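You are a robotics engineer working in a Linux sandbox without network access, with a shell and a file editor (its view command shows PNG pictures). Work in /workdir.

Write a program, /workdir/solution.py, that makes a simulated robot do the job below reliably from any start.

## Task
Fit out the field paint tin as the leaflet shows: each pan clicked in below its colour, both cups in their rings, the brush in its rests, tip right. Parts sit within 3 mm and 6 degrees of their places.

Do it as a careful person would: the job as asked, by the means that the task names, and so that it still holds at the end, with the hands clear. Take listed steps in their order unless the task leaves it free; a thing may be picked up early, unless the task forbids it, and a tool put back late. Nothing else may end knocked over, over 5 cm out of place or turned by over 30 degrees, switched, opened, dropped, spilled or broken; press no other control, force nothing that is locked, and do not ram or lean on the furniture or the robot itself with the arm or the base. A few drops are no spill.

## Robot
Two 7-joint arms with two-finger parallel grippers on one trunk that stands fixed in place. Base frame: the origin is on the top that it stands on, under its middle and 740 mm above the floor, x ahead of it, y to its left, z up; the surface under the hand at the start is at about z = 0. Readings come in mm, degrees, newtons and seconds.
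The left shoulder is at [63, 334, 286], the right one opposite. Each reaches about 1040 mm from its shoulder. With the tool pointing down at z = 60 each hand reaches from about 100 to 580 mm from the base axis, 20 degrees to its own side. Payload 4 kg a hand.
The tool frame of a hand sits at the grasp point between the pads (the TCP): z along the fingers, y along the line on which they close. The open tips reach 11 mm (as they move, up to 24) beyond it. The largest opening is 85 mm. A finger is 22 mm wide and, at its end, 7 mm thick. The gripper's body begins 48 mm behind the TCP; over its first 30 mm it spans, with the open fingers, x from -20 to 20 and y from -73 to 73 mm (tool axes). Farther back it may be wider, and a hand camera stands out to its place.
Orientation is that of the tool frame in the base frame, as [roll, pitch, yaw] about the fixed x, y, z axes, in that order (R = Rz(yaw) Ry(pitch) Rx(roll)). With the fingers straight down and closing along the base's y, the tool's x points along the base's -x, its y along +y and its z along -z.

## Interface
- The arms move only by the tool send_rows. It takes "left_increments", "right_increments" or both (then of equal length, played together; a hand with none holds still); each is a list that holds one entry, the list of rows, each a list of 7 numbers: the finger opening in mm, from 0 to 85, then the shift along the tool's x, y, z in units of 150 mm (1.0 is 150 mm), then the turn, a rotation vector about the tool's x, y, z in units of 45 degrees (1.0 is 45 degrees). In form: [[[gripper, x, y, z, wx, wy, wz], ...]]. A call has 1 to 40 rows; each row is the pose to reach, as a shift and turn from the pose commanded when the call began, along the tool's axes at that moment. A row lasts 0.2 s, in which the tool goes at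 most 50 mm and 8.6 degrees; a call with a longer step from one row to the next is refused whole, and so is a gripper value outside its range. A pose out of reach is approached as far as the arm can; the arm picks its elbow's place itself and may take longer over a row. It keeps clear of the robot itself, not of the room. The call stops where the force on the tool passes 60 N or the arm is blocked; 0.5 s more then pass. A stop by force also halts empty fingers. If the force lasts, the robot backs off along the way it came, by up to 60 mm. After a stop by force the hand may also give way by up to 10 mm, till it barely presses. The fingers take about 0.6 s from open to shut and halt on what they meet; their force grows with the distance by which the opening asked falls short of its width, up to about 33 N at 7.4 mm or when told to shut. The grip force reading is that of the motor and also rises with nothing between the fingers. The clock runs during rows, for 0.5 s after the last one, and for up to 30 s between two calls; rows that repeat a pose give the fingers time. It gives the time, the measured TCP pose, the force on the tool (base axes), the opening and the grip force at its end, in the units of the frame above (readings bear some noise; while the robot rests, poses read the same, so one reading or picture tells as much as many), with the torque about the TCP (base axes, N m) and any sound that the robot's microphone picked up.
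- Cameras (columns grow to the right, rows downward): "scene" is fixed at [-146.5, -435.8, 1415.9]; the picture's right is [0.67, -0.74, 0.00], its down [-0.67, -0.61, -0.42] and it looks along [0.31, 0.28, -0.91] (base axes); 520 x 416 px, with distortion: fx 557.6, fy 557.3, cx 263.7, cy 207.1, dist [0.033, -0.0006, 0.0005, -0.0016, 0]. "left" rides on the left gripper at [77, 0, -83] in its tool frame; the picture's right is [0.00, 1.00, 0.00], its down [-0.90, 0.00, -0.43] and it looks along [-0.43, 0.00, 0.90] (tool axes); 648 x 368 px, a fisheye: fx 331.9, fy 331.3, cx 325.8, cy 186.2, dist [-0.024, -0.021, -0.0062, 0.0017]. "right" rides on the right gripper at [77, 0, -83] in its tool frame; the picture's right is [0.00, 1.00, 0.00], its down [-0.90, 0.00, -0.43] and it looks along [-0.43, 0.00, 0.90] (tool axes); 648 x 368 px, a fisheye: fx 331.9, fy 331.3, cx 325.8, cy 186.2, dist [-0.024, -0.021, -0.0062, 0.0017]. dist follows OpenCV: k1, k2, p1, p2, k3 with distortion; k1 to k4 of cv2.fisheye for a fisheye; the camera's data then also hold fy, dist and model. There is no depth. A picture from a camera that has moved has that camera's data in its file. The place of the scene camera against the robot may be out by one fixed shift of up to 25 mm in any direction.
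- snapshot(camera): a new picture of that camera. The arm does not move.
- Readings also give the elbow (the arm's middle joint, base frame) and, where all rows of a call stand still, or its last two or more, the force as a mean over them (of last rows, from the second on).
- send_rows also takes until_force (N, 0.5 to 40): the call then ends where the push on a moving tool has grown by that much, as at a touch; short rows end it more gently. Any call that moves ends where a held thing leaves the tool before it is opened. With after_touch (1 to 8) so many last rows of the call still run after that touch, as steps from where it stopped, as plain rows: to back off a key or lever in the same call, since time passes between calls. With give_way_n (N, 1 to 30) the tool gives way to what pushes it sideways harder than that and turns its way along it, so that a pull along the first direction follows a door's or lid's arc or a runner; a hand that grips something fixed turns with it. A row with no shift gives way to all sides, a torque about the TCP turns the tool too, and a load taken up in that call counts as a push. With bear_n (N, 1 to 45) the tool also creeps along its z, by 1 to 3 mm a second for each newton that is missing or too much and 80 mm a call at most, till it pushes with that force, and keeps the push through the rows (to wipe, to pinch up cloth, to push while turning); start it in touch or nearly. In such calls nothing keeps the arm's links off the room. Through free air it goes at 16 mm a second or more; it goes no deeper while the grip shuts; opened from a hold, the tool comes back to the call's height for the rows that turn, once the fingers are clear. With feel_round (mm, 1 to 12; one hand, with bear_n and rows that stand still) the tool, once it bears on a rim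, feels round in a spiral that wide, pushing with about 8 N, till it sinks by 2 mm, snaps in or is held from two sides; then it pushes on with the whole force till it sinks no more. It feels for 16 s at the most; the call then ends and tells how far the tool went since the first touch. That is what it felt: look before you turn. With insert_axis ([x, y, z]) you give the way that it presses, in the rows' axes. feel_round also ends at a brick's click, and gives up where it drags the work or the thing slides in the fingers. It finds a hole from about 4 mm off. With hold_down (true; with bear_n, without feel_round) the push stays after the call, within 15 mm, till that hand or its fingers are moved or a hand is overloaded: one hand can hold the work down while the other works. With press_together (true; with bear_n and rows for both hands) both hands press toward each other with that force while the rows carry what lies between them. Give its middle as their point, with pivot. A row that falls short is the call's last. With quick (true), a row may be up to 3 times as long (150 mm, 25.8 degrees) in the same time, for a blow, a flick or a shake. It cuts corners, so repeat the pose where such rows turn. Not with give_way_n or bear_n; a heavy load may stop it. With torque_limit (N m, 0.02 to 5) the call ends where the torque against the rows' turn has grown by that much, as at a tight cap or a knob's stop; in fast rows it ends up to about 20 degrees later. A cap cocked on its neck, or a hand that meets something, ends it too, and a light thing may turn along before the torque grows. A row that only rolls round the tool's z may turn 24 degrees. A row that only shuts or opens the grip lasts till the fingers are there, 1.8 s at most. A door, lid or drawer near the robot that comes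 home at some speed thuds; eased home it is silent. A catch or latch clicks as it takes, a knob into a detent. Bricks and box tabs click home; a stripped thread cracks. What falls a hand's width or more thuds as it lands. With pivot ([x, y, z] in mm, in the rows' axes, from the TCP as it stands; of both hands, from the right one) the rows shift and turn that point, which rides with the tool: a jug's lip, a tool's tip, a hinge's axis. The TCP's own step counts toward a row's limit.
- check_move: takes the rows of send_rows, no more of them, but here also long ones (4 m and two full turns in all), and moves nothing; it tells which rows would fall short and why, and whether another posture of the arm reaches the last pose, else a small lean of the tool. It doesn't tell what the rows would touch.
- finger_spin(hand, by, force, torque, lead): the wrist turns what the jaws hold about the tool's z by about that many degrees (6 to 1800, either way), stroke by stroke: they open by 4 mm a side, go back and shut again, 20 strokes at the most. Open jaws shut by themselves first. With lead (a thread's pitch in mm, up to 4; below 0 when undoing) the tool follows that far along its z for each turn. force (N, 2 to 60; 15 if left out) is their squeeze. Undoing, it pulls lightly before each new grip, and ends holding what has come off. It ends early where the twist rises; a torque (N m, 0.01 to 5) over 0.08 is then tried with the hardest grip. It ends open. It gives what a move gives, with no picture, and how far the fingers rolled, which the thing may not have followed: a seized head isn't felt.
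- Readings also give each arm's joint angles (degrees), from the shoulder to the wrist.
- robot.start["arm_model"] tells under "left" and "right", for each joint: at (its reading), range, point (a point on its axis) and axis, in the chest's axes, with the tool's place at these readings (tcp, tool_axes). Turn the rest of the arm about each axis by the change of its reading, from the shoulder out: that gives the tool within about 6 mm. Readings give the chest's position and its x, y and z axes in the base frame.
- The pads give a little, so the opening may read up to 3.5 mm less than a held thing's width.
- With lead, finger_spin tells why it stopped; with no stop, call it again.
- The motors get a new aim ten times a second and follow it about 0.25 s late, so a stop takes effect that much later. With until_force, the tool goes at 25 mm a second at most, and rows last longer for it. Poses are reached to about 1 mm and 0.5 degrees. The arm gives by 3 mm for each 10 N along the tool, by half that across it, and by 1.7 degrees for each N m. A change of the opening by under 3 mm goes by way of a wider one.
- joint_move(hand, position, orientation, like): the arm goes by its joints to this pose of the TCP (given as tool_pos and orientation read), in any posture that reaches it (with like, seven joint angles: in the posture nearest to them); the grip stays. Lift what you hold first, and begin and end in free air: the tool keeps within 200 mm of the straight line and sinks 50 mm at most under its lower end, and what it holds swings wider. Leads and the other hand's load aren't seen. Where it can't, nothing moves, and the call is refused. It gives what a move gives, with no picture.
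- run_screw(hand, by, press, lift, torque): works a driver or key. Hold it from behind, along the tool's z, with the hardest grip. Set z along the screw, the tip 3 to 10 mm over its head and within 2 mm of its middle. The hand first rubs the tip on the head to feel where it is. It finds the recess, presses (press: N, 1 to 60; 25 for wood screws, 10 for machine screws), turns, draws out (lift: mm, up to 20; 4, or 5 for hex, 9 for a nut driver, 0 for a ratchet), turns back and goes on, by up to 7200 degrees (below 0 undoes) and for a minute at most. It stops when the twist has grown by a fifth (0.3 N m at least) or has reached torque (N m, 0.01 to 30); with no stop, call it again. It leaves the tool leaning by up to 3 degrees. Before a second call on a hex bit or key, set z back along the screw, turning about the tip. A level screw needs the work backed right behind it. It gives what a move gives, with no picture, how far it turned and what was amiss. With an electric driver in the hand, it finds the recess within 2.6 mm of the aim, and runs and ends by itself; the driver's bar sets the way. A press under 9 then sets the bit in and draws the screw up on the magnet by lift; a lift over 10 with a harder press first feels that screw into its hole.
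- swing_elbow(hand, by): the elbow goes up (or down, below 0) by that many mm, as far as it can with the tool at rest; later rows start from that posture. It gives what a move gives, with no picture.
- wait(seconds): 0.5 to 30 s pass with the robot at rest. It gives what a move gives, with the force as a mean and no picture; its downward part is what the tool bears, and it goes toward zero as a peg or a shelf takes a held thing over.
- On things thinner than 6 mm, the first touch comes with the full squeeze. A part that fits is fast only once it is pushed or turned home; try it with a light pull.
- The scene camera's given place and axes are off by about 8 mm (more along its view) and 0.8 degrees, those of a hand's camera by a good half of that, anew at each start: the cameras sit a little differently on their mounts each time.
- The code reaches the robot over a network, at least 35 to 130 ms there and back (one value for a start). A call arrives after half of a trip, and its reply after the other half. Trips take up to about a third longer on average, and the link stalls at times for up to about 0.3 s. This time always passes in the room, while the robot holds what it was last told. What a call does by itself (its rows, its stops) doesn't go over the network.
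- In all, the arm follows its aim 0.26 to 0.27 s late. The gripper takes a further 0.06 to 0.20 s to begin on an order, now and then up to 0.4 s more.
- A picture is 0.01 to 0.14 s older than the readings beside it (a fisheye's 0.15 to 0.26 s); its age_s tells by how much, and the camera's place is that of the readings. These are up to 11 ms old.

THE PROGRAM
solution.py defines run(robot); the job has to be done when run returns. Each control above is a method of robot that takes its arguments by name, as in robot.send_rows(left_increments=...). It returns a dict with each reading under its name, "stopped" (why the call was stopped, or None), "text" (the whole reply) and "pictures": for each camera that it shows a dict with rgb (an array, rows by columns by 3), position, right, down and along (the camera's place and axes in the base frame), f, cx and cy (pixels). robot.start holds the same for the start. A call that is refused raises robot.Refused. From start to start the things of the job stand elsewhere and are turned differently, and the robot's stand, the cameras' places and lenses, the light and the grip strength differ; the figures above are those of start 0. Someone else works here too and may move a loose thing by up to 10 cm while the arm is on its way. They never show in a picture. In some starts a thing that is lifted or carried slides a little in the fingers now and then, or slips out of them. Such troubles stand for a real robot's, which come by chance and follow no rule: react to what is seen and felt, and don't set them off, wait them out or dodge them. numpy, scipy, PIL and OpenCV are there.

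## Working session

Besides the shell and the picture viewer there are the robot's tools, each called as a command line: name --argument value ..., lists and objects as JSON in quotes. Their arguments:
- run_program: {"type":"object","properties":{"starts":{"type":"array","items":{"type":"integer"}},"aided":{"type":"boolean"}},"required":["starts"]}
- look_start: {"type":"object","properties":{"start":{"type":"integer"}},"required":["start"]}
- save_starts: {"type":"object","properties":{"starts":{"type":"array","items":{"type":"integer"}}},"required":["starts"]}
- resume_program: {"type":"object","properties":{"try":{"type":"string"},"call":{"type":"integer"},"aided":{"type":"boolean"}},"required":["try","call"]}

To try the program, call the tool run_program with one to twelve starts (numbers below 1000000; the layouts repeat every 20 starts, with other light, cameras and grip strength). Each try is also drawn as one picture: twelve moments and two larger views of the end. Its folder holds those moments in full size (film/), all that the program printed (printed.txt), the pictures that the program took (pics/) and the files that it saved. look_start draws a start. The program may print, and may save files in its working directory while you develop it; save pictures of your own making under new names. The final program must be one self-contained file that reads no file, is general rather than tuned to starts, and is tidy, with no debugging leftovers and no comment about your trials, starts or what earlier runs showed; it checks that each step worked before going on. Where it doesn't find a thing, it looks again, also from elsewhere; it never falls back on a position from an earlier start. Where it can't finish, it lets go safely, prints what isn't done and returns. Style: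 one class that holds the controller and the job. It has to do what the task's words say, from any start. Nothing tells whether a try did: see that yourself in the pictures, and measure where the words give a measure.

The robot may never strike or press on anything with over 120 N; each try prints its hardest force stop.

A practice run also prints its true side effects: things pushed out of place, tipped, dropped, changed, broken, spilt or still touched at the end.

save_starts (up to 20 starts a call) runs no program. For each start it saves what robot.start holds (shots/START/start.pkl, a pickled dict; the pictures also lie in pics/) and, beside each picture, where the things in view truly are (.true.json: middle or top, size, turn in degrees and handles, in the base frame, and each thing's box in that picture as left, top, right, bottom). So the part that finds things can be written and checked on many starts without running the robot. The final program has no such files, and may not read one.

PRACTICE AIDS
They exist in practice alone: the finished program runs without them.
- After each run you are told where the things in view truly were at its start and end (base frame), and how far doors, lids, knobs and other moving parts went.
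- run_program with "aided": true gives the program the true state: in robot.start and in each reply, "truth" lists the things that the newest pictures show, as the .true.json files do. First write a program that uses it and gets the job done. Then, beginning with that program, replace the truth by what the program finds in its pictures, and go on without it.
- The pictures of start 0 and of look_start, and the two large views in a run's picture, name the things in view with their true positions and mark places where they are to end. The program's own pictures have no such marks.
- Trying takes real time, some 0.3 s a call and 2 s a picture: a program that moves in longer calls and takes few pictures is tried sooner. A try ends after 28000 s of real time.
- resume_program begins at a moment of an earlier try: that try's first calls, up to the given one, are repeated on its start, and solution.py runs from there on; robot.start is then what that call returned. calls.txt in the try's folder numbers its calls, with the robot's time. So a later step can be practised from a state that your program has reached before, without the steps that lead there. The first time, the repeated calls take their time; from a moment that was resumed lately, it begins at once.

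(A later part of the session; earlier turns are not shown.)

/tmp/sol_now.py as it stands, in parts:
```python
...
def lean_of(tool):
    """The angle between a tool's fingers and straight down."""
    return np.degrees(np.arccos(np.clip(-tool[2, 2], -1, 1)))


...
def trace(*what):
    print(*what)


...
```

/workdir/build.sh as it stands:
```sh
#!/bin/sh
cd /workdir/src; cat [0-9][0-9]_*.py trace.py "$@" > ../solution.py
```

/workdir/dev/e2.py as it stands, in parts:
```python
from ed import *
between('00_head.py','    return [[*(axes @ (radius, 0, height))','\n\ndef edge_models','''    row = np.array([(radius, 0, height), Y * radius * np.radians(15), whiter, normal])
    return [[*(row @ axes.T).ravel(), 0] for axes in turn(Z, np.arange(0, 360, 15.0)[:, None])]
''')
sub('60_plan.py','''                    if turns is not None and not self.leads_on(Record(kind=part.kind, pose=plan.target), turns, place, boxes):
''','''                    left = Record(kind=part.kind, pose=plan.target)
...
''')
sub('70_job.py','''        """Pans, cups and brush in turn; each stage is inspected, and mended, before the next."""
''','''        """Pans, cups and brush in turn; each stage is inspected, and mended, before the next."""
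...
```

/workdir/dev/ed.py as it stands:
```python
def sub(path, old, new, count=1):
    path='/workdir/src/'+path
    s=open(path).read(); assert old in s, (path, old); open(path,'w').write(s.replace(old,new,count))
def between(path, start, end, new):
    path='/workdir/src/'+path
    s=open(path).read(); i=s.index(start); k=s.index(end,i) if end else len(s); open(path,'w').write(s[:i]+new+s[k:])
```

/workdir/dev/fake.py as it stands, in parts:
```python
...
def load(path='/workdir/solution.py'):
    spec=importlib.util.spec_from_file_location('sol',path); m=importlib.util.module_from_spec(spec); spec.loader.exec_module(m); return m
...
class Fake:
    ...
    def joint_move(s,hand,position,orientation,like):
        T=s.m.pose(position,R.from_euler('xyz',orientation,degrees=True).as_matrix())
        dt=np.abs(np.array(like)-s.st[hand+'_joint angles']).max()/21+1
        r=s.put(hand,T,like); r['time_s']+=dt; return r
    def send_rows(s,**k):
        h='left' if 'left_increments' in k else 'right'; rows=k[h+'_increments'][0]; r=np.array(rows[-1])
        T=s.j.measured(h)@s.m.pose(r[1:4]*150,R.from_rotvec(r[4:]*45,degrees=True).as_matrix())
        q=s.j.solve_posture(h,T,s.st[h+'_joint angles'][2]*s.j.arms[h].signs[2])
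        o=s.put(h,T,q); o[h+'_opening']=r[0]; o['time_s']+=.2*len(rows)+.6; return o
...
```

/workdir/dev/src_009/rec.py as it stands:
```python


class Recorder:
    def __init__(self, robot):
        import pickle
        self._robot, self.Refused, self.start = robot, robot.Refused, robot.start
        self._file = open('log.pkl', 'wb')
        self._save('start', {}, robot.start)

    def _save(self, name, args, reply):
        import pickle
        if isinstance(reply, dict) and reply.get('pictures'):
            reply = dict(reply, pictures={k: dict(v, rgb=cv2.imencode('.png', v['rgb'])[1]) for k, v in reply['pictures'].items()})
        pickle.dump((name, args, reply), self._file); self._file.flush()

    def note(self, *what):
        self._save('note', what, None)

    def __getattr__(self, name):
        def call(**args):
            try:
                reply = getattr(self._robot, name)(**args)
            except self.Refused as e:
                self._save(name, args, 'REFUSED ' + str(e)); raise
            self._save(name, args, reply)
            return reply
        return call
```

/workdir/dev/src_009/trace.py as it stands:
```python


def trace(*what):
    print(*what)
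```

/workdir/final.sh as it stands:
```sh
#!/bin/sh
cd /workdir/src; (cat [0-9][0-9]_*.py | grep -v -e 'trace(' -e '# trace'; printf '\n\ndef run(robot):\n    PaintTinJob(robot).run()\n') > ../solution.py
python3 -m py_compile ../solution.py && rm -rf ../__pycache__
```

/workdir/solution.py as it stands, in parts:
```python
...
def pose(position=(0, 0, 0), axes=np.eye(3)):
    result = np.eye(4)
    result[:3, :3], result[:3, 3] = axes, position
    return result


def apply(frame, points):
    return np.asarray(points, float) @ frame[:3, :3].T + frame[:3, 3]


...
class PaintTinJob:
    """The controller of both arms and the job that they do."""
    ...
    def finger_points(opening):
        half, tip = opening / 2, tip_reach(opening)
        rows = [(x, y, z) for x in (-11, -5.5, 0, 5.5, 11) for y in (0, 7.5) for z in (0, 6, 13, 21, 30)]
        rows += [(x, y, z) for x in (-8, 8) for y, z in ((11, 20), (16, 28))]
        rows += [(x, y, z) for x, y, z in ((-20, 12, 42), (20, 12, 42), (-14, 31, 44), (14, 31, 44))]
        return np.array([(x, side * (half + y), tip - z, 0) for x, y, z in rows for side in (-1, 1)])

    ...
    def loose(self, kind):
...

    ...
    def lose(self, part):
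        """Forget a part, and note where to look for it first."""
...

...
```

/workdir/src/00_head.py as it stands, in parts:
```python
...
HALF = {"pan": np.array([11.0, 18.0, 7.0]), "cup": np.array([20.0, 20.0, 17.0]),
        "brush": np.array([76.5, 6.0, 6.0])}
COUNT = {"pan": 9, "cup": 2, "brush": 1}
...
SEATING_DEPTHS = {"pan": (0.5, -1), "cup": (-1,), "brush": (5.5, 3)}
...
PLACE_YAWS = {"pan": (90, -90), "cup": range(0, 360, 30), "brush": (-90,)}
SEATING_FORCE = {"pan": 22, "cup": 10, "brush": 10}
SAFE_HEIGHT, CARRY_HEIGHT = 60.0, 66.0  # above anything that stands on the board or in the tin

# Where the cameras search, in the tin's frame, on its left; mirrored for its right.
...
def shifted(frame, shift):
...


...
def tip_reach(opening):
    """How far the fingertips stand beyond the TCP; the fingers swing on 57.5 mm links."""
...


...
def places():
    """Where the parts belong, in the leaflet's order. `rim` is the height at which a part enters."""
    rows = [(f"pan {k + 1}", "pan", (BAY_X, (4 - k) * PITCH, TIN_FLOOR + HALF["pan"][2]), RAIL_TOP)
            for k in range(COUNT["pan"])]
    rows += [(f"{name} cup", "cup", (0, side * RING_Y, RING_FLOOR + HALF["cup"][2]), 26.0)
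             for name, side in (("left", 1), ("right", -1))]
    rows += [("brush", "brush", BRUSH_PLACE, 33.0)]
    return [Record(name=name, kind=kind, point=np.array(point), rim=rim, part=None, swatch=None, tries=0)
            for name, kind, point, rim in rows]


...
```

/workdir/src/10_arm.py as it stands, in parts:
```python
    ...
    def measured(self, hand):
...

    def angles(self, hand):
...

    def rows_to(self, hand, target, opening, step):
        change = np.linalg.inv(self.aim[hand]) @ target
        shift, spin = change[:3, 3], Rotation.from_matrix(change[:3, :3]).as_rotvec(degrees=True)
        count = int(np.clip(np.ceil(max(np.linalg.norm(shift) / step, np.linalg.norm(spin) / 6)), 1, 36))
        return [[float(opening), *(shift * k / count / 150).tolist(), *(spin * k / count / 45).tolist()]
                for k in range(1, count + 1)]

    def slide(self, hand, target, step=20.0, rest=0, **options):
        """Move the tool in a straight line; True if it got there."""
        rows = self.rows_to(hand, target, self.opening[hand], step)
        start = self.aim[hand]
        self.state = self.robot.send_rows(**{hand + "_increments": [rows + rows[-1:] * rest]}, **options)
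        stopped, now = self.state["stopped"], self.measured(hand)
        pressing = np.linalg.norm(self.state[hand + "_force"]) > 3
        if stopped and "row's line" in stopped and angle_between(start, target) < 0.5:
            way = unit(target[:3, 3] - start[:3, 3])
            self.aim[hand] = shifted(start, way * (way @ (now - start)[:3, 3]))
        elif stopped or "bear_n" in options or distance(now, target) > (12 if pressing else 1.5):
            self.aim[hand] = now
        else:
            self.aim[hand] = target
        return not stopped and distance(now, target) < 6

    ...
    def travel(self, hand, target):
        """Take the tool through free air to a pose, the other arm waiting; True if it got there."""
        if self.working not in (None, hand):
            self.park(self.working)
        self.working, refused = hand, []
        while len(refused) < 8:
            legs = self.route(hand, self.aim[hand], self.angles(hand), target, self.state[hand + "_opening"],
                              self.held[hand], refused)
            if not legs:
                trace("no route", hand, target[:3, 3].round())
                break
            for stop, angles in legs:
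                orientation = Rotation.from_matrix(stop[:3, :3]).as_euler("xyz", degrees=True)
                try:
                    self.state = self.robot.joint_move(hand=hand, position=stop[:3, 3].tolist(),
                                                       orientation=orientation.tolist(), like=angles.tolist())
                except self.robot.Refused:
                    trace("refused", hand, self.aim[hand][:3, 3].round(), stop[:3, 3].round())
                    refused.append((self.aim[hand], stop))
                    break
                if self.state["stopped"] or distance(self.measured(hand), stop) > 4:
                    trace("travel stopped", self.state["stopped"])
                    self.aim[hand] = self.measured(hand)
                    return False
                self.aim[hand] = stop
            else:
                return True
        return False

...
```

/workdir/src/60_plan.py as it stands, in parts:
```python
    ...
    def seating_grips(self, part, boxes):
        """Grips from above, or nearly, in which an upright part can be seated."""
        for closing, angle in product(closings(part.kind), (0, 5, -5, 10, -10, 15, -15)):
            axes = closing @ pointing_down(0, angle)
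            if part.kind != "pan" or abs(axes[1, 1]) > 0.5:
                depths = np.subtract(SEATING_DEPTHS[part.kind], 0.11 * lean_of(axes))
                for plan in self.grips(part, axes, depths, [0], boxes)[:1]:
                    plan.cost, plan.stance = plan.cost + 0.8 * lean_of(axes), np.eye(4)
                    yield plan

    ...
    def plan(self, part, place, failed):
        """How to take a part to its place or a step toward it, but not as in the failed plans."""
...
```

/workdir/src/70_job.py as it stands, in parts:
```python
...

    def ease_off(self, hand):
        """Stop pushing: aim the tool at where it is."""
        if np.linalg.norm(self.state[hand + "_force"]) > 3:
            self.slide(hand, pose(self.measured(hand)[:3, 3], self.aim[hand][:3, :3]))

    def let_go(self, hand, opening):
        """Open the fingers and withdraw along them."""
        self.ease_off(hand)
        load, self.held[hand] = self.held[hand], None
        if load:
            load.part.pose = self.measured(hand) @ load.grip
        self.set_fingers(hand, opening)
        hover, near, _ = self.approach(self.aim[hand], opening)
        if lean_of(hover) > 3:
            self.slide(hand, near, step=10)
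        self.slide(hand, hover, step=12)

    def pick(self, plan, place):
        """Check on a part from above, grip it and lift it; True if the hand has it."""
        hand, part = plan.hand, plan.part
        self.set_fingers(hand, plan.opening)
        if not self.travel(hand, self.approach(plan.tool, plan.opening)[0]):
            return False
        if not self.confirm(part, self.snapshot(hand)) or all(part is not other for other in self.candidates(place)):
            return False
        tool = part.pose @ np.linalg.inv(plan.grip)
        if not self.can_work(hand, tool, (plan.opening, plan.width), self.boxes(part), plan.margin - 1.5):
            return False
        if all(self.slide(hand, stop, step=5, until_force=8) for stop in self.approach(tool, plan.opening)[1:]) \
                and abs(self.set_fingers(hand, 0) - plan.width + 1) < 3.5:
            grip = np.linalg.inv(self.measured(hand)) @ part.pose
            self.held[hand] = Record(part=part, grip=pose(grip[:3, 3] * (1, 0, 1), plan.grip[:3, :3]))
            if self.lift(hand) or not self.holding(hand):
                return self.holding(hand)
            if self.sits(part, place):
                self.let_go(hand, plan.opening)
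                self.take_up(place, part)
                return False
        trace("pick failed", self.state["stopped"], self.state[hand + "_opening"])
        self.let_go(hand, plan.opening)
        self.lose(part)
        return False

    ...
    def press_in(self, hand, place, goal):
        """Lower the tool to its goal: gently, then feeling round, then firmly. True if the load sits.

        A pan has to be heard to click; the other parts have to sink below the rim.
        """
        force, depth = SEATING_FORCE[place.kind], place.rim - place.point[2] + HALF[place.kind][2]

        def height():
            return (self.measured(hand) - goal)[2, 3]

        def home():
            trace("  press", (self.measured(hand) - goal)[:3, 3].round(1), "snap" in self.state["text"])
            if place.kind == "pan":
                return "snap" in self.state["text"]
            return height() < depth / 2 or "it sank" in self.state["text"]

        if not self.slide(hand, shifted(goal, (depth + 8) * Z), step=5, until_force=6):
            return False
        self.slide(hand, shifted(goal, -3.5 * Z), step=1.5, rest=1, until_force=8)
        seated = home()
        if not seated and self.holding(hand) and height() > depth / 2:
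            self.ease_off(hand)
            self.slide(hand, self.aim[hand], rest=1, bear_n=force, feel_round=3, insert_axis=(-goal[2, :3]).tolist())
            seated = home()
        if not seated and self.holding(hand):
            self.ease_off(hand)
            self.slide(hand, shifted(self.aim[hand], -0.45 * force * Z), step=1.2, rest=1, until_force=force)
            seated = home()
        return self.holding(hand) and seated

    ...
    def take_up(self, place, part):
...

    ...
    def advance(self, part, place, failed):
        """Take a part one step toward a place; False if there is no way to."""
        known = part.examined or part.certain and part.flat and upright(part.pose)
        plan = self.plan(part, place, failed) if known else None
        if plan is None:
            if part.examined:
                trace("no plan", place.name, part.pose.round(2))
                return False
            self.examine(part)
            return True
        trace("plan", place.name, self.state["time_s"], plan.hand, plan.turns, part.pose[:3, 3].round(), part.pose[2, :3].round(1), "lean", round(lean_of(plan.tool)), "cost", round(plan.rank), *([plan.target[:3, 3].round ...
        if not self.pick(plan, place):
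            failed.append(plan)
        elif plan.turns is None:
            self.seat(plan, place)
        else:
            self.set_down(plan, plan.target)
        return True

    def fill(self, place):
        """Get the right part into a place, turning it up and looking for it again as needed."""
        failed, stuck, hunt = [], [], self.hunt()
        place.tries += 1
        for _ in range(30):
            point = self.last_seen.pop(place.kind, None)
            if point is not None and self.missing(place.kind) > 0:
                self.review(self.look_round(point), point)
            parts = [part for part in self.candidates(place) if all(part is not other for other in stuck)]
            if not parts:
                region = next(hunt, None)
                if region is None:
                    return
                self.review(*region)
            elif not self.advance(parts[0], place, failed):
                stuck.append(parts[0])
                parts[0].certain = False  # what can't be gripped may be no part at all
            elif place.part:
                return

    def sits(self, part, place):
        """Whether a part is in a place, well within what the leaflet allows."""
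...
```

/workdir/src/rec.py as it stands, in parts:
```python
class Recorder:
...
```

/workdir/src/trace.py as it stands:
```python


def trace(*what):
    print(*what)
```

resume_program --try "017_start213" --call 349 --aided true

```text
start 213: the program crashed; ended at 872 s after 0 calls; force stops 0; side effects: tin green is still touched; picture: runs/023_start213/film.png
truly, at the start (base frame, mm): water cup middle [461.0, 69.0, 35.0], turned -117.0 degrees; water cup middle [460.0, -400.0, 35.0], turned -90.0 degrees; pocket brush middle [349.0, -355.0, 30.0], turned -90.0 degrees; yellow paint pan middle [320.0, 180.0, 25.0], turned -83.0 degrees; orange paint pan middle [154.0, -468.0, 7.0], turned 6.0 degrees; red paint pan middle [219.0, 161.0, 25.0], turned -159.0 degrees; pink paint pan middle [390.0, 180.0, 25.0], turned -98.0 degrees; purple paint pan middle [380.0, -430.0, 25.0], turned -86.0 degrees; blue paint pan middle [398.0, 63.0, 25.0], turned -72.0 degrees; teal paint pan middle [158.0, 71.0, 7.0], turned 22.0 degrees; green paint pan middle [226.0, -491.0, 25.0], turned -131.0 degrees; brown paint pan middle [344.0, 81.0, 25.0], turned -105.0 degrees; field paint tin lid middle [423.0, -130.0, 28.0], turned to -0.0 degrees (shut 180.0, open 0.0); field paint tin middle [305.0, -130.0, 26.0], turned -90.0 degrees; drawing board middle [345.0, -130.0, 15.0], turned -90.0 degrees; paint tin leaflet middle [630.0, 170.0, 133.0], turned -90.0 degrees
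truly, at the end (base frame, mm): water cup middle [461.0, 69.0, 35.0], turned -117.0 degrees; water cup middle [460.0, -400.0, 35.0], turned -90.0 degrees; pocket brush middle [348.0, -355.0, 30.0], turned -90.0 degrees; yellow paint pan middle [320.0, -26.0, 29.0], turned -90.0 degrees; orange paint pan middle [-12.0, -520.0, 7.0], turned 80.0 degrees; red paint pan middle [320.0, -78.0, 29.0], turned 90.0 degrees; pink paint pan middle [320.0, -104.0, 29.0], turned -90.0 degrees; purple paint pan middle [320.0, -130.0, 29.0], turned -90.0 degrees; blue paint pan middle [320.0, -156.0, 29.0], turned -90.0 degrees; teal paint pan middle [320.0, -182.0, 29.0], turned 90.0 degrees; green paint pan middle [320.0, -208.0, 31.0], turned -90.0 degrees; brown paint pan middle [344.0, 81.0, 25.0], turned -105.0 degrees; field paint tin middle [304.0, -130.0, 26.0], turned -90.0 degrees; drawing board middle [345.0, -130.0, 15.0], turned -90.0 degrees; field paint tin lid middle [423.0, -130.0, 28.0], turned to -0.0 degrees (shut 180.0, open 0.0); yellow painting shirt middle [621.0, -289.0, 38.0]
truly, parts that move: field paint tin lid turns from 180 (shut) to 0 (open) degrees: -0 at the start, -0 to -0 on the way, -0 at the end
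Traceback (most recent call last):
  File "solution.py", line 1669, in run
    say("start")
    ~~~^^^^^^^^^
  File "solution.py", line 1667, in say
    [(t["name"][:5], t["centre"], t["tilt"]) for t in s.get("truth", []) if t["name"][:5] in ("green", "teal ", "field")][:3])
                                  ~^^^^^^^^
KeyError: 'tilt'
```

```bash
cd /workdir; ./final.sh; cat runs/023_start213/printed.txt
```

```text
Traceback (most recent call last):
  File "solution.py", line 1669, in run
    say("start")
    ~~~^^^^^^^^^
  File "solution.py", line 1667, in say
    [(t["name"][:5], t["centre"], t["tilt"]) for t in s.get("truth", []) if t["name"][:5] in ("green", "teal ", "field")][:3])
                                  ~^^^^^^^^
KeyError: 'tilt'
```

```bash
cd /workdir; sed -i 's/t\["tilt"\]/t.get("tilt")/' src/run_pull.py; ./build.sh run_pull.py
```

```text
(no output)
```

resume_program --try "017_start213" --call 349 --aided true

```text
start 213: the program ran to its end; ended at 903 s after 24 calls; force stops 0; side effects: none; picture: runs/024_start213/film.png
truly, at the start (base frame, mm): water cup middle [461.0, 69.0, 35.0], turned -117.0 degrees; water cup middle [460.0, -400.0, 35.0], turned -90.0 degrees; pocket brush middle [349.0, -355.0, 30.0], turned -90.0 degrees; yellow paint pan middle [320.0, 180.0, 25.0], turned -83.0 degrees; orange paint pan middle [154.0, -468.0, 7.0], turned 6.0 degrees; red paint pan middle [219.0, 161.0, 25.0], turned -159.0 degrees; pink paint pan middle [390.0, 180.0, 25.0], turned -98.0 degrees; purple paint pan middle [380.0, -430.0, 25.0], turned -86.0 degrees; blue paint pan middle [398.0, 63.0, 25.0], turned -72.0 degrees; teal paint pan middle [158.0, 71.0, 7.0], turned 22.0 degrees; green paint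 pan middle [226.0, -491.0, 25.0], turned -131.0 degrees; brown paint pan middle [344.0, 81.0, 25.0], turned -105.0 degrees; field paint tin lid middle [423.0, -130.0, 28.0], turned to -0.0 degrees (shut 180.0, open 0.0); field paint tin middle [305.0, -130.0, 26.0], turned -90.0 degrees; drawing board middle [345.0, -130.0, 15.0], turned -90.0 degrees; paint tin leaflet middle [630.0, 170.0, 133.0], turned -90.0 degrees
truly, at the end (base frame, mm): water cup middle [461.0, 69.0, 35.0], turned -117.0 degrees; water cup middle [460.0, -400.0, 35.0], turned -90.0 degrees; pocket brush middle [348.0, -355.0, 30.0], turned -90.0 degrees; yellow paint pan middle [321.0, -27.0, 31.0], turned -90.0 degrees; orange paint pan middle [-12.0, -520.0, 7.0], turned 80.0 degrees; red paint pan middle [321.0, -79.0, 32.0], turned 90.0 degrees; pink paint pan middle [321.0, -105.0, 32.0], turned -91.0 degrees; purple paint pan middle [321.0, -131.0, 33.0], turned -90.0 degrees; blue paint pan middle [320.0, -157.0, 33.0], turned -90.0 degrees; teal paint pan middle [320.0, -182.0, 34.0], turned 90.0 degrees; green paint pan middle [320.0, -209.0, 35.0], turned -90.0 degrees; brown paint pan middle [344.0, 81.0, 25.0], turned -105.0 degrees; field paint tin middle [305.0, -131.0, 30.0], turned -90.0 degrees; drawing board middle [345.0, -130.0, 15.0], turned -90.0 degrees; field paint tin lid middle [423.0, -131.0, 31.0], turned to -0.0 degrees (shut 180.0, open 0.0); paint tin leaflet middle [630.0, 170.0, 133.0], turned -90.0 degrees
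truly, parts that move: field paint tin lid turns from 180 (shut) to 0 (open) degrees: -0 at the start, -0 to -0 on the way, -0 at the end
the force on the tool changed by as much as was asked; the commanded pose now lies on the row's line, as far along as the tool got [('teal ', [320.0, -182.0, 29.0], 0), ('green', [320.0, -208.0, 30.0], 0), ('field', [304.0, -130.0, 26.0], 0)]
opened [320.3, -215.8, 52.4] [0.3, -0.1, 0.4] 44.0 None None [('teal ', [320.0, -182.0, 29.0], 0), ('green', [320.0, -208.0, 30.0], 0), ('field', [304.0, -130.0, 26.0], 0)]
up [319.9, -216.6, 70.9] [0.1, 0.1, 0.4] 44.0 None None [('teal ', [320.0, -182.0, 29.0], 0), ('green', [320.0, -208.0, 30.0], 0), ('field', [304.0, -130.0, 26.0], 0)]
teal gripped [320.2, -188.2, 52.1] [2.6, 1.9, 0.9] 35.9 None None [('teal ', [320.0, -182.0, 29.0], 0), ('green', [320.0, -208.0, 30.0], 0), ('field', [304.0, -130.0, 26.0], 0)]
  pull 1.2 [320.2, -188.3, 52.2] [0.2, -0.4, -3.3] 35.9 None None [('teal ', [320.0, -182.0, 29.0], 0), ('green', [320.0, -208.0, 30.0], 0), ('field', [304.0, -130.0, 26.0], 0)]
  pull 2.4 [320.2, -188.9, 52.9] [1.5, 2.0, -3.9] 35.9 None None [('teal ', [320.0, -183.0, 30.0], 0), ('green', [320.0, -209.0, 31.0], 0), ('field', [304.0, -131.0, 27.0], 0)]
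  pull 3.6 [320.1, -188.9, 54.6] [1.4, -0.9, -4.5] 35.9 None None [('teal ', [320.0, -183.0, 31.0], 1), ('green', [320.0, -209.0, 33.0], 1), ('field', [304.0, -131.0, 28.0], 1)]
  pull 4.8 [320.2, -188.6, 56.0] [1.8, 0.2, -5.0] 35.9 None None [('teal ', [320.0, -183.0, 33.0], 1), ('green', [320.0, -209.0, 34.0], 1), ('field', [304.0, -131.0, 29.0], 1)]
  pull 6.0 [320.2, -188.6, 56.6] [2.7, -0.4, -5.1] 35.9 None None [('teal ', [320.0, -182.0, 34.0], 1), ('green', [320.0, -209.0, 35.0], 1), ('field', [304.0, -130.0, 30.0], 1)]
  pull 7.2 [320.1, -188.6, 57.9] [3.8, -0.4, -5.5] 35.9 None None [('teal ', [320.0, -182.0, 35.0], 1), ('green', [320.0, -208.0, 37.0], 1), ('field', [304.0, -130.0, 31.0], 1)]
pressed [319.8, -189.1, 57.1] [0.4, -0.3, 0.3] 35.9 pop stopped in row 5 (right hand): the force on the tool changed by as much as was asked; the commanded pose now lies on the row's line, as far along as the tool got [('teal ', [320.0, -183.0, 34.0], 0), ('green', [320.0, -209.0, 35.0], 1), ('field', [304.0, -131.0, 30.0], 1)]
opened [319.0, -189.0, 56.9] [-0.1, 0.0, -0.3] 44.3 None None [('teal ', [320.0, -182.0, 34.0], 1), ('green', [320.0, -209.0, 35.0], 1), ('field', [305.0, -131.0, 30.0], 1)]
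up [319.6, -190.1, 72.2] [0.2, 1.0, 0.2] 44.3 None None [('teal ', [320.0, -182.0, 34.0], 1), ('green', [320.0, -209.0, 35.0], 1), ('field', [305.0, -131.0, 30.0], 1)]
```

```bash
cd /workdir; ./final.sh; cat runs/024_start213/printed.txt
```

```text
start [320.0, -215.7, 54.0] [-0.6, -0.1, -1.3] 36.3 pop None [('teal ', [320.0, -182.0, 29.0], 0), ('green', [320.0, -208.0, 31.0], 1), ('field', [304.0, -130.0, 26.0], 0)]
open [320.1, -215.6, 54.0] [-0.5, -0.5, -0.1] 43.8 None None [('teal ', [320.0, -182.0, 29.0], 0), ('green', [321.0, -208.0, 30.0], 0), ('field', [304.0, -130.0, 26.0], 0)]
green gripped [320.5, -215.8, 52.2] [-0.2, 0.6, 0.3] 35.7 None None [('teal ', [320.0, -182.0, 29.0], 0), ('green', [320.0, -208.0, 30.0], 0), ('field', [304.0, -130.0, 26.0], 0)]
  pull 1.2 [320.3, -215.7, 53.6] [0.1, 0.0, 0.1] 35.7 None None [('teal ', [320.0, -182.0, 29.0], 0), ('green', [320.0, -208.0, 31.0], 0), ('field', [304.0, -130.0, 26.0], 0)]
  pull 2.4 [320.5, -215.8, 54.1] [-0.8, -0.3, -0.3] 35.7 None None [('teal ', [320.0, -182.0, 29.0], 0), ('green', [320.0, -208.0, 32.0], 0), ('field', [304.0, -130.0, 26.0], 0)]
  pull 3.6 [319.5, -215.3, 55.1] [0.0, -0.1, 0.1] 35.7 None None [('teal ', [320.0, -182.0, 29.0], 0), ('green', [319.0, -208.0, 33.0], 0), ('field', [304.0, -130.0, 26.0], 0)]
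  pull 4.8 [319.6, -215.4, 56.2] [0.2, -0.7, 0.0] 35.7 None None [('teal ', [320.0, -182.0, 29.0], 0), ('green', [320.0, -208.0, 34.0], 0), ('field', [304.0, -130.0, 26.0], 0)]
  pull 6.0 [319.5, -215.2, 58.2] [-0.5, 0.3, -0.9] 35.7 None None [('teal ', [320.0, -182.0, 29.0], 0), ('green', [320.0, -208.0, 36.0], 0), ('field', [304.0, -130.0, 26.0], 0)]
pressed [320.5, -215.9, 52.5] [0.8, -0.8, 1.8] 35.7 None stopped in row 8 (right hand): the force on the tool changed by as much as was asked; the commanded pose now lies on the row's line, as far along as the tool got [('teal ', [320.0, -182.0, 29.0], 0), ('green', [320.0, -208.0, 30.0], 0), ('field', [304.0, -130.0, 26.0], 0)]
opened [320.3, -215.8, 52.4] [0.3, -0.1, 0.4] 44.0 None None [('teal ', [320.0, -182.0, 29.0], 0), ('green', [320.0, -208.0, 30.0], 0), ('field', [304.0, -130.0, 26.0], 0)]
up [319.9, -216.6, 70.9] [0.1, 0.1, 0.4] 44.0 None None [('teal ', [320.0, -182.0, 29.0], 0), ('green', [320.0, -208.0, 30.0], 0), ('field', [304.0, -130.0, 26.0], 0)]
teal gripped [320.2, -188.2, 52.1] [2.6, 1.9, 0.9] 35.9 None None [('teal ', [320.0, -182.0, 29.0], 0), ('green', [320.0, -208.0, 30.0], 0), ('field', [304.0, -130.0, 26.0], 0)]
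  pull 1.2 [320.2, -188.3, 52.2] [0.2, -0.4, -3.3] 35.9 None None [('teal ', [320.0, -182.0, 29.0], 0), ('green', [320.0, -208.0, 30.0], 0), ('field', [304.0, -130.0, 26.0], 0)]
  pull 2.4 [320.2, -188.9, 52.9] [1.5, 2.0, -3.9] 35.9 None None [('teal ', [320.0, -183.0, 30.0], 0), ('green', [320.0, -209.0, 31.0], 0), ('field', [304.0, -131.0, 27.0], 0)]
  pull 3.6 [320.1, -188.9, 54.6] [1.4, -0.9, -4.5] 35.9 None None [('teal ', [320.0, -183.0, 31.0], 1), ('green', [320.0, -209.0, 33.0], 1), ('field', [304.0, -131.0, 28.0], 1)]
  pull 4.8 [320.2, -188.6, 56.0] [1.8, 0.2, -5.0] 35.9 None None [('teal ', [320.0, -183.0, 33.0], 1), ('green', [320.0, -209.0, 34.0], 1), ('field', [304.0, -131.0, 29.0], 1)]
  pull 6.0 [320.2, -188.6, 56.6] [2.7, -0.4, -5.1] 35.9 None None [('teal ', [320.0, -182.0, 34.0], 1), ('green', [320.0, -209.0, 35.0], 1), ('field', [304.0, -130.0, 30.0], 1)]
  pull 7.2 [320.1, -188.6, 57.9] [3.8, -0.4, -5.5] 35.9 None None [('teal ', [320.0, -182.0, 35.0], 1), ('green', [320.0, -208.0, 37.0], 1), ('field', [304.0, -130.0, 31.0], 1)]
pressed [319.8, -189.1, 57.1] [0.4, -0.3, 0.3] 35.9 pop stopped in row 5 (right hand): the force on the tool changed by as much as was asked; the commanded pose now lies on the row's line, as far along as the tool got [('teal ', [320.0, -183.0, 34.0], 0), ('green', [320.0, -209.0, 35.0], 1), ('field', [304.0, -131.0, 30.0], 1)]
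opened [319.0, -189.0, 56.9] [-0.1, 0.0, -0.3] 44.3 None None [('teal ', [320.0, -182.0, 34.0], 1), ('green', [320.0, -209.0, 35.0], 1), ('field', [305.0, -131.0, 30.0], 1)]
up [319.6, -190.1, 72.2] [0.2, 1.0, 0.2] 44.3 None None [('teal ', [320.0, -182.0, 34.0], 1), ('green', [320.0, -209.0, 35.0], 1), ('field', [305.0, -131.0, 30.0], 1)]
```

```bash
cd /workdir; wc -l solution.py; tail -3 solution.py; cd dev; cat > t_heard.py <<'E'
import pickle,glob,sys,numpy as np,collections
from fake import load
from scipy.spatial.transform import Rotation as R
m=load()
def calls(run):
    f=open(run+'/log.pkl','rb'); L=[]
    while True:
        try: n,a,r=pickle.load(f)
        except EOFError: break
        if isinstance(r,dict): r.pop('pictures',None); L.append((n,a,r))
    return L
def tool(r,h): return m.pose(r[h+'_tool_pos'],R.from_euler('xyz',r[h+'_orientation'],degrees=True).as_matrix())
def low(r,h): return m.apply(tool(r,h),m.PaintTinJob.finger_points(r[h+'_opening'])[:,:3])[:,2].min()
if __name__=='__main__':
  for run in sorted(sum([glob.glob('/workdir/runs/'+p) for p in sys.argv[1:]],[])):
    try: L=calls(run)
    except FileNotFoundError: continue
    C=collections.Counter(str(r.get('heard')) for n,a,r in L if r.get('heard'))
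    print(run.split('/')[-1],dict(C),[(i,n) for i,(n,a,r) in enumerate(L) if 'pop' in str(r.get('heard'))])
E
python3 t_heard.py '00[4-9]_*' '01[0-8]_*'
```

```text
1639 solution.py

def run(robot):
    PaintTinJob(robot).run()
007_start102 {} []
007_start107 {} []
007_start108 {} []
007_start113 {} []
007_start114 {} []
007_start119 {} []
009_start102 {'snap': 9} []
009_start112 {'snap': 9} []
010_start107 {'snap': 9} []
010_start108 {'snap': 9} []
010_start111 {'snap': 9} []
010_start114 {'snap': 9} []
011_start112 {'snap': 7} []
011_start117 {'snap': 9} []
012_start103 {} []
013_start120 {'snap': 9} []
013_start121 {'snap': 9} []
013_start124 {'snap': 9} []
013_start126 {'snap': 9} []
013_start129 {'snap': 9} []
014_start122 {'snap': 9} []
014_start130 {'snap': 9} []
014_start133 {'snap': 9} []
014_start135 {'snap': 9} []
014_start136 {'snap': 9} []
014_start138 {'snap': 9} []
015_start110 {'snap': 4} []
018_start213 {'snap': 9} []
```

```bash
cd /workdir/dev; cat > t_low.py <<'E'
from t_heard import *
rows=[]
for run in sorted(glob.glob('/workdir/runs/009_*')+glob.glob('/workdir/runs/01[0-8]_*')):
    try: L=calls(run)
    except FileNotFoundError: continue
    for i,(n,a,r) in enumerate(L):
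        if n!='send_rows': continue
        h='left' if 'left_increments' in a else 'right'
        T=tool(r,h)
        if 33<r[h+'_opening']<38 and a[h+'_increments'][0][0][0]==0 and low(r,h)<36 and ('bear_n' in a or a.get('until_force') in (8,22)) and tool(L[i-1][2],h)[2,3]>=T[2,3]-1:
            rows.append((round(m.lean_of(T)),round(low(r,h),1),run.split('/')[-1],i,h[0],'feel' if 'bear_n' in a else a['until_force'],r.get('heard'),'stop' if r['stopped'] else '',r[h+'_force'][2]))
print(len(rows))
for lean in sorted({r[0] for r in rows}):
    v=[r[1] for r in rows if r[0]==lean and r[6]]
    if v: print('lean',lean,len(v),'low at snap',np.percentile(v,[0,10,50,90,100]).round(1))
print('no snap:')
for r in rows:
    if not r[6]: print(r)
print('leaning')
for r in sorted(rows):
    if r[6] and r[0]>7: print(r)
E
python3 t_low.py
```

```text
197
lean 0 139 low at snap [27.1 28.  28.6 29.8 31.9]
lean 1 5 low at snap [28.  28.  28.4 31.3 31.3]
lean 5 11 low at snap [27.3 27.8 28.6 29.7 30.2]
lean 10 13 low at snap [27.  27.3 27.9 28.7 28.7]
lean 14 1 low at snap [27.7 27.7 27.7 27.7 27.7]
lean 15 13 low at snap [27.  27.2 27.4 28.  28.2]
no snap:
(15, np.float64(27.1), '009_start102', 70, 'l', 8, None, 'stop', 1.0)
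(0, np.float64(33.0), '009_start102', 280, 'l', 8, None, 'stop', -0.7)
(0, np.float64(33.1), '009_start112', 145, 'l', 8, None, 'stop', 0.0)
(0, np.float64(31.4), '010_start107', 256, 'l', 8, None, 'stop', -1.1)
(10, np.float64(33.1), '010_start108', 80, 'l', 8, None, 'stop', 0.4)
(1, np.float64(33.4), '013_start124', 131, 'r', 8, None, 'stop', 0.5)
(0, np.float64(33.3), '015_start110', 67, 'l', 8, None, 'stop', 2.1)
(0, np.float64(33.1), '015_start110', 68, 'l', 'feel', None, '', 4.9)
(1, np.float64(32.6), '015_start110', 70, 'l', 22, None, '', 25.5)
(0, np.float64(33.2), '015_start110', 77, 'l', 8, None, 'stop', 0.7)
(0, np.float64(33.1), '015_start110', 78, 'l', 'feel', None, '', 8.1)
(0, np.float64(32.6), '015_start110', 80, 'l', 22, None, '', 27.1)
(14, np.float64(29.6), '015_start110', 118, 'l', 8, None, 'stop', 1.0)
(14, np.float64(29.1), '015_start110', 119, 'l', 'feel', None, '', 7.6)
(0, np.float64(30.2), '015_start110', 138, 'l', 8, None, '', 0.1)
leaning
(10, np.float64(27.0), '010_start108', 218, 'r', 8, 'snap', 'stop', 0.5)
(10, np.float64(27.3), '014_start135', 166, 'l', 8, 'snap', '', 7.5)
(10, np.float64(27.4), '010_start107', 361, 'r', 8, 'snap', 'stop', 0.8)
(10, np.float64(27.7), '010_start108', 81, 'l', 'feel', 'snap', 'stop', 0.6)
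(10, np.float64(27.7), '011_start117', 157, 'r', 8, 'snap', 'stop', 0.4)
(10, np.float64(27.9), '013_start129', 202, 'r', 8, 'snap', 'stop', 0.6)
(10, np.float64(27.9), '014_start138', 204, 'r', 8, 'snap', 'stop', 0.4)
(10, np.float64(28.1), '010_start111', 253, 'r', 8, 'snap', 'stop', 1.0)
(10, np.float64(28.2), '014_start136', 302, 'r', 8, 'snap', 'stop', -0.5)
(10, np.float64(28.4), '014_start122', 81, 'l', 8, 'snap', 'stop', 0.3)
(10, np.float64(28.5), '010_start114', 267, 'r', 8, 'snap', 'stop', 0.8)
(10, np.float64(28.7), '009_start102', 87, 'l', 8, 'snap', '', 6.4)
(10, np.float64(28.7), '011_start117', 174, 'l', 8, 'snap', 'stop', -0.2)
(14, np.float64(27.7), '015_start110', 121, 'l', 22, 'snap', '', 23.3)
(15, np.float64(27.0), '009_start102', 71, 'l', 22, 'snap', 'stop', 1.9)
(15, np.float64(27.2), '013_start124', 98, 'l', 8, 'snap', '', 7.0)
(15, np.float64(27.3), '013_start126', 86, 'r', 8, 'snap', 'stop', 0.7)
(15, np.float64(27.3), '014_start122', 65, 'l', 8, 'snap', 'stop', 0.6)
(15, np.float64(27.3), '014_start122', 250, 'r', 8, 'snap', 'stop', -1.1)
(15, np.float64(27.3), '014_start136', 100, 'r', 8, 'snap', 'stop', 0.8)
(15, np.float64(27.4), '014_start133', 272, 'r', 8, 'snap', 'stop', 0.1)
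(15, np.float64(27.7), '010_start111', 153, 'l', 8, 'snap', 'stop', 0.1)
(15, np.float64(27.7), '013_start124', 81, 'r', 8, 'snap', 'stop', 0.7)
(15, np.float64(27.7), '018_start213', 353, 'r', 8, 'snap', 'stop', 1.3)
(15, np.float64(27.8), '009_start102', 263, 'r', 8, 'snap', 'stop', -0.1)
(15, np.float64(28.0), '014_start135', 83, 'r', 8, 'snap', 'stop', 0.5)
(15, np.float64(28.2), '013_start129', 117, 'l', 8, 'snap', '', 6.5)
```

```bash
cd /workdir/dev; python3 - <<'E'
from ed import *
sub('00_head.py','''SEATING_FORCE = {"pan": 22, "cup": 10, "brush": 10}
''','''SEATING_FORCE = {"pan": 22, "cup": 10, "brush": 10}
GIVE = np.array([0.15, 0.15, 0.3])  # mm for each newton on a tool that points down
''')
sub('00_head.py','''    return [Record(name=name, kind=kind, point=np.array(point), rim=rim, part=None, swatch=None, tries=0)
            for name, kind, point, rim in rows]''','''    return [Record(name=name, kind=kind, point=np.array(point), rim=rim, part=None, swatch=None,
                   clicked=False, tries=0) for name, kind, point, rim in rows]''')
sub('10_arm.py','''    def rows_to(self''','''    def take_reply(self, hand, reply):
        """Keep a move's readings, and note where the pan nearest the fingers snapped in or popped out."""
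        self.state, sounds = reply, str(reply.get("heard"))
        if self.tin is not None and ("snap" in sounds or "pop" in sounds):
            tips = apply(np.linalg.inv(self.tin) @ self.measured(hand), tip_reach(reply[hand + "_opening"]) * Z)
            bay = min(self.places[:COUNT["pan"]], key=lambda place: abs(place.point[1] - tips[1]))
            bay.clicked = sounds.rfind("snap") > sounds.rfind("pop")
            if not bay.clicked: trace("POP", bay.name, reply["time_s"])

    def rows_to(self''')
sub('10_arm.py','''        self.state = self.robot.send_rows(**{hand + "_increments": [rows + rows[-1:] * rest]}, **options)
''','''        self.take_reply(hand, self.robot.send_rows(**{hand + "_increments": [rows + rows[-1:] * rest]}, **options))
''')
sub('10_arm.py','''                    self.state = self.robot.joint_move(hand=hand, position=stop[:3, 3].tolist(),
                                                       orientation=orientation.tolist(), like=angles.tolist())
''','''                    self.take_reply(hand, self.robot.joint_move(hand=hand, position=stop[:3, 3].tolist(),
                                                                orientation=orientation.tolist(), like=angles.tolist()))
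''')
sub('60_plan.py','''                depths = np.subtract(SEATING_DEPTHS[part.kind], 0.11 * lean_of(axes))
''','''                corner = 11 * np.sin(np.radians(abs(angle)))  # a leaning finger's lower corner meets the rails first
                depths = np.subtract(SEATING_DEPTHS[part.kind], corner)
''')
between('70_job.py','    def ease_off(','    def let_go(','''    def ease_off(self, hand):
        """Take back most of a push. More would be a pull, which draws a clicked pan out again."""
        for _ in range(2):
            force = np.array(self.state[hand + "_force"])
            if np.linalg.norm(force) > 3:
                self.slide(hand, shifted(self.aim[hand], GIVE * force), step=2)

''')
sub('70_job.py','''            if self.sits(part, place):
                self.let_go(hand, plan.opening)
                self.take_up(place, part)
                return False
''','')
sub('70_job.py','''        force, depth = SEATING_FORCE[place.kind], place.rim - place.point[2] + HALF[place.kind][2]
''','''        force, depth = SEATING_FORCE[place.kind], place.rim - place.point[2] + HALF[place.kind][2]
        place.clicked = False
''')
sub('70_job.py','''            trace("  press", (self.measured(hand) - goal)[:3, 3].round(1), "snap" in self.state["text"])
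            if place.kind == "pan":
                return "snap" in self.state["text"]
            return height() < depth / 2 or "it sank" in self.state["text"]
''','''            trace("  press", (self.measured(hand) - goal)[:3, 3].round(1), place.clicked)
            return place.clicked if place.kind == "pan" else height() < depth / 2 or "it sank" in self.state["text"]
''')
sub('70_job.py','''        known = part.examined or''','''        if place.clicked and np.linalg.norm(part.pose[:3, 3] - apply(self.tin, place.point)) < 8:
            self.take_up(place, part)
            return True
        known = part.examined or''')
E
sed -n '/def seat(/,/def advance/p;/def sits/,/def undone/p' ../src/70_job.py; grep -n "sits(" ../src/*.py
```

```text
    def seat(self, plan, place):
        """Take the load to its place and seat it. If that fails, it is set down on the board."""
        hand, load = plan.hand, self.held[plan.hand]
        in_tin = np.linalg.inv(self.tin) @ plan.target
        for _ in range(2):
            if not self.carry(hand, self.tin @ in_tin):
                break
            self.track_tin([self.snapshot(hand)])
            seated = self.holding(hand) and self.press_in(hand, place, self.tin @ in_tin @ np.linalg.inv(load.grip))
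            if not self.holding(hand):
                return
            if seated or not self.lift(hand):
                if self.holding(hand):
                    self.let_go(hand, plan.width + 8)
                    load.part.pose = self.tin @ in_tin
                    self.take_up(place, load.part)
                return
        if self.holding(hand):
            load.part.misfits.append(place.name)
            plan.turns, plan.stance = 0, pose(HALF[place.kind][2] * Z)
            self.set_down(plan, next(self.targets(plan, place, self.boxes(load.part)), None))

    # ------------------------------------------------------------------ the job

    def advance(self, part, place, failed):
    def sits(self, part, place):
        """Whether a part is in a place, well within what the leaflet allows."""
        seen = np.linalg.inv(self.tin) @ part.pose
        targets = [pose(place.point, turn(Z, yaw)) for yaw in PLACE_YAWS[place.kind]]
        axis = 0 if place.kind == "brush" else 2
        turned = min(angle_between(seen, target) for target in targets) if place.kind == "pan" \
            else np.degrees(np.arccos(min(1, seen[:3, axis] @ targets[0][:3, axis])))
        error = (seen[:3, 3] - place.point) * (1, 1, 0.6)  # pictures tell heights less well
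        return np.linalg.norm(error) < (2 if place.kind == "brush" else 2.8) and turned < 3.5

    def inspect(self):
        """Look the tin over. Parts that don't sit as they should count as loose again."""
        pictures = self.look_at(apply(self.tin, 10 * X + 30 * Z), 215, [slanted(0, 25), slanted(180, 20)])
        self.track_tin(pictures)
        report = []  # trace
        for place in self.places:
            if place.part and self.best_views(pictures, place.part.pose[:3, 3]):
                part = place.part
                part.pose = self.refit(part.kind, part.pose, pictures, (3, 3, 1.5, 3, 3, 3))
                share = self.likeness(part.kind, part.pose, pictures)[1]
                report.append((place.name, round(share, 2), (apply(np.linalg.inv(self.tin), part.pose[:3, 3]) - place.point).round(1).tolist()))  # trace
                if share < 0.55 or not self.sits(part, place):
                    print(f"The {place.name} doesn't sit as it should.")
                    self.lose(part)
        trace("inspect", min(report, key=lambda r: r[1], default=None), max(report, key=lambda r: np.abs(r[2]).max(), default=None), report[-1:])

    def undone(self, kinds):
../src/70_job.py:198:    def sits(self, part, place):
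../src/70_job.py:219:                if share < 0.55 or not self.sits(part, place):
```

```bash
cd /workdir/dev; python3 - <<'E'
from ed import *
sub('70_job.py','''                    load.part.pose = self.tin @ in_tin
''','''                    load.part.pose, load.part.pictures = self.tin @ in_tin, []
''')
sub('70_job.py','''    def fill(self, place):''','''    def check_clicks(self):
        """A pan that lies in its bay without being clicked in counts as loose."""
        for place in self.places[:COUNT["pan"]]:
            if place.part and not place.clicked:
                print(f"The {place.name} isn't clicked in.")
                self.take_up(place, None)

    def fill(self, place):''')
sub('70_job.py','''                parts[0].certain = False  # what can't be gripped may be no part at all
            elif place.part:
                return
''','''                parts[0].certain = False  # what can't be gripped may be no part at all
            self.check_clicks()
            if place.part:
                return
''')
E
cat > ../src/run_pop.py <<'E'


class Popper(PaintTinJob):
    """Pulls pans 2 and 5 out again after their click, and loses sight of clicked pan 3."""
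    todo = {"pan 2", "pan 5"}
    now = None

    def get_ready(self):
        super().get_ready()
        for place in self.places:
            place.tries = 0 if place.name in ("pan 1", "pan 2", "pan 3", "pan 4", "pan 5", "pan 6") else 99
        self.blind = True

    def press_in(self, hand, place, goal):
        seated = super().press_in(hand, place, goal)
        if seated and place.name in self.todo:
            self.todo = self.todo - {place.name}
            self.slide(hand, shifted(self.measured(hand), 4 * Z), step=4, rest=1)
            print("PULLED", place.name, self.state.get("heard"), self.state[hand + "_force"])
            self.slide(hand, shifted(self.aim[hand], -3 * Z), step=1, until_force=2)
        return seated

    def inspect(self):
        super().inspect()
        if self.blind:
            self.blind = False
            print("FALSE ALARM")
            self.lose(self.places[2].part)


def run(robot):
    np.set_printoptions(suppress=True, linewidth=200, legacy="1.25")
    Recorder.LIMIT = 1100
    Popper(Recorder(robot)).run()
E
cd ..; ./build.sh rec.py run_pop.py; python3 -m py_compile solution.py
```

```text
(no output)
```

run_program --starts '[104]' --aided true

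```text
start 104: the program ran to its end; ended at 439 s after 190 calls; force stops 0; side effects: none; picture: runs/025_start104/film.png
truly, at the start (base frame, mm): water cup middle [460.0, 140.0, 35.0], turned -90.0 degrees; water cup middle [460.0, -400.0, 35.0], turned -90.0 degrees; pocket brush middle [349.0, -355.0, 30.0], turned -90.0 degrees; yellow paint pan middle [268.0, 187.0, 25.0], turned -102.0 degrees; orange paint pan middle [190.0, -504.0, 25.0], turned -171.0 degrees; red paint pan middle [214.0, 239.0, 25.0], turned -52.0 degrees; pink paint pan middle [390.0, 180.0, 25.0], turned -98.0 degrees; purple paint pan middle [380.0, -430.0, 25.0], turned -86.0 degrees; blue paint pan middle [403.0, 52.0, 25.0], turned -157.0 degrees; teal paint pan middle [172.0, 104.0, 18.0], turned -90.0 degrees; green paint pan middle [310.0, -430.0, 25.0], turned -82.0 degrees; brown paint pan middle [310.0, 110.0, 25.0], turned -93.0 degrees; field paint tin lid middle [423.0, -130.0, 28.0], turned to -0.0 degrees (shut 180.0, open 0.0); paint tin leaflet middle [630.0, 170.0, 133.0], turned -90.0 degrees; field paint tin middle [305.0, -130.0, 26.0], turned -90.0 degrees; drawing board middle [345.0, -130.0, 15.0], turned -90.0 degrees
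truly, at the end (base frame, mm): water cup middle [460.0, 140.0, 35.0], turned -90.0 degrees; water cup middle [460.0, -400.0, 35.0], turned -90.0 degrees; pocket brush middle [348.0, -355.0, 30.0], turned -90.0 degrees; yellow paint pan middle [322.0, -25.0, 29.0], turned -90.0 degrees; orange paint pan middle [322.0, -51.0, 29.0], turned -90.0 degrees; red paint pan middle [322.0, -77.0, 29.0], turned -90.0 degrees; pink paint pan middle [321.0, -103.0, 29.0], turned -90.0 degrees; purple paint pan middle [321.0, -129.0, 29.0], turned -90.0 degrees; blue paint pan middle [321.0, -155.0, 29.0], turned 90.0 degrees; teal paint pan middle [172.0, 104.0, 18.0], turned -90.0 degrees; green paint pan middle [310.0, -430.0, 25.0], turned -82.0 degrees; brown paint pan middle [310.0, 110.0, 25.0], turned -93.0 degrees; paint tin leaflet middle [630.0, 170.0, 133.0], turned -90.0 degrees; blue painting shirt middle [633.0, -601.0, 38.0]; washing basket middle [627.0, -590.0, 30.0], turned -90.0 degrees
truly, parts that move: field paint tin lid turns from 180 (shut) to 0 (open) degrees: -0 at the start, -0 to -0 on the way, -0 at the end
tin right [ 304.75 -129.27   -0.02] -0.04 [-2.05  1.9   0.03  0.08 -0.06  0.5 ]
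tin left [ 304.27 -129.04    0.42] -0.01 [-3.5   3.1  -8.51  0.23  0.19  0.02]
  fit cup [ 460. -400.   35.] [ 0. -0.  1.] 2 33 0.95
  fit cup [460. 141.  35.] [ 0. -0.  1.] 1 22 0.96
  fit brush [ 348. -355.   30.] [-0.  0.  1.] 2 57 0.86
  fit pan [ 380. -429.   25.] [-0. -0.  1.] 3 59 0.95
  fit pan [ 310. -429.   25.] [-0. -0.  1.] 3 55 0.92
  fit pan [268. 187.  25.] [ 0. -0.  1.] 3 60 0.94
  fit pan [390. 180.  25.] [ 0. -0.  1.] 2 37 0.97
  fit pan [214. 239.  25.] [ 0. -0.  1.] 3 51 0.9
  fit pan [ 190. -503.   25.] [-0. -0.  1.] 2 40 0.91
  fit pan [310. 111.  25.] [-0.  0.  1.] 3 46 0.97
  fit pan [403.  53.  25.] [ 0. -0.  1.] 3 43 0.96
  fit pan [171. 104.  17.] [0.  0.9 0.5] 3 20 0.81
plan pan 1 114.6 left None [268. 187.  25.] [ 0. -0.  1.] lean 0 cost 3
  confirm [-0.   0.3 -0. ] 0.1 30 0.96
  press [ 0.6 -0.2 -0.3] True
plan pan 2 156.8 right None [ 190. -503.   25.] [-0. -0.  1.] lean 15 cost 26
  confirm [ 0.1 -0.3 -0. ] 0.1 33 0.96
  press [ 0.4  0.5 -0.2] True
PULLED pan 2 None [-0.5, -0.7, -4.0]
plan pan 3 206.0 left None [214. 239.  25.] [ 0. -0.  1.] lean 15 cost 21
  confirm [1.1 0.4 0. ] 3.2 -24 0.06
  fit pan [282. 170.  25.] [-0. -0.  1.] 1 24 0.95
plan pan 3 231.2 left None [282. 170.  25.] [-0. -0.  1.] lean 0 cost 0
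  confirm [ 0.3 -0.2 -0. ] 0.4 31 0.97
  press [ 0.4 -0.   0. ] True
plan pan 4 253.4 left None [390. 180.  25.] [ 0. -0.  1.] lean 0 cost 3
  confirm [ 0.2  0.2 -0. ] 0.1 32 0.98
  press [ 0.3  0.1 -0.1] True
plan pan 5 278.4 right None [ 380. -429.   25.] [-0. -0.  1.] lean 0 cost 2
  confirm [ 0.1 -0.6 -0. ] 0.2 31 0.97
  press [ 0.8 -0.5  0.1] True
PULLED pan 5 None [0.4, -0.3, -4.2]
plan pan 6 321.8 left None [403.  53.  25.] [ 0. -0.  1.] lean 0 cost 7
  confirm [-0.   0.1  0. ] 0.1 31 0.98
  press [ 0.7  0.1 -0.2] True
inspect ('pan 5', 0.79, [0.4, -0.1, -0.3]) ('pan 2', 0.91, [0.5, -0.2, -0.1]) [('pan 6', 0.82, [0.4, -0.0, -0.2])]
FALSE ALARM
  fit pan [321. -77.  29.] [0. 0. 1.] 3 80 0.9
inspect ('pan 5', 0.81, [0.3, -0.2, -0.3]) ('pan 4', 0.83, [0.4, 0.0, -0.5]) [('pan 6', 0.82, [0.4, -0.2, -0.1])]
Not in place: pan 7, pan 8, pan 9, left cup, right cup, brush.
```

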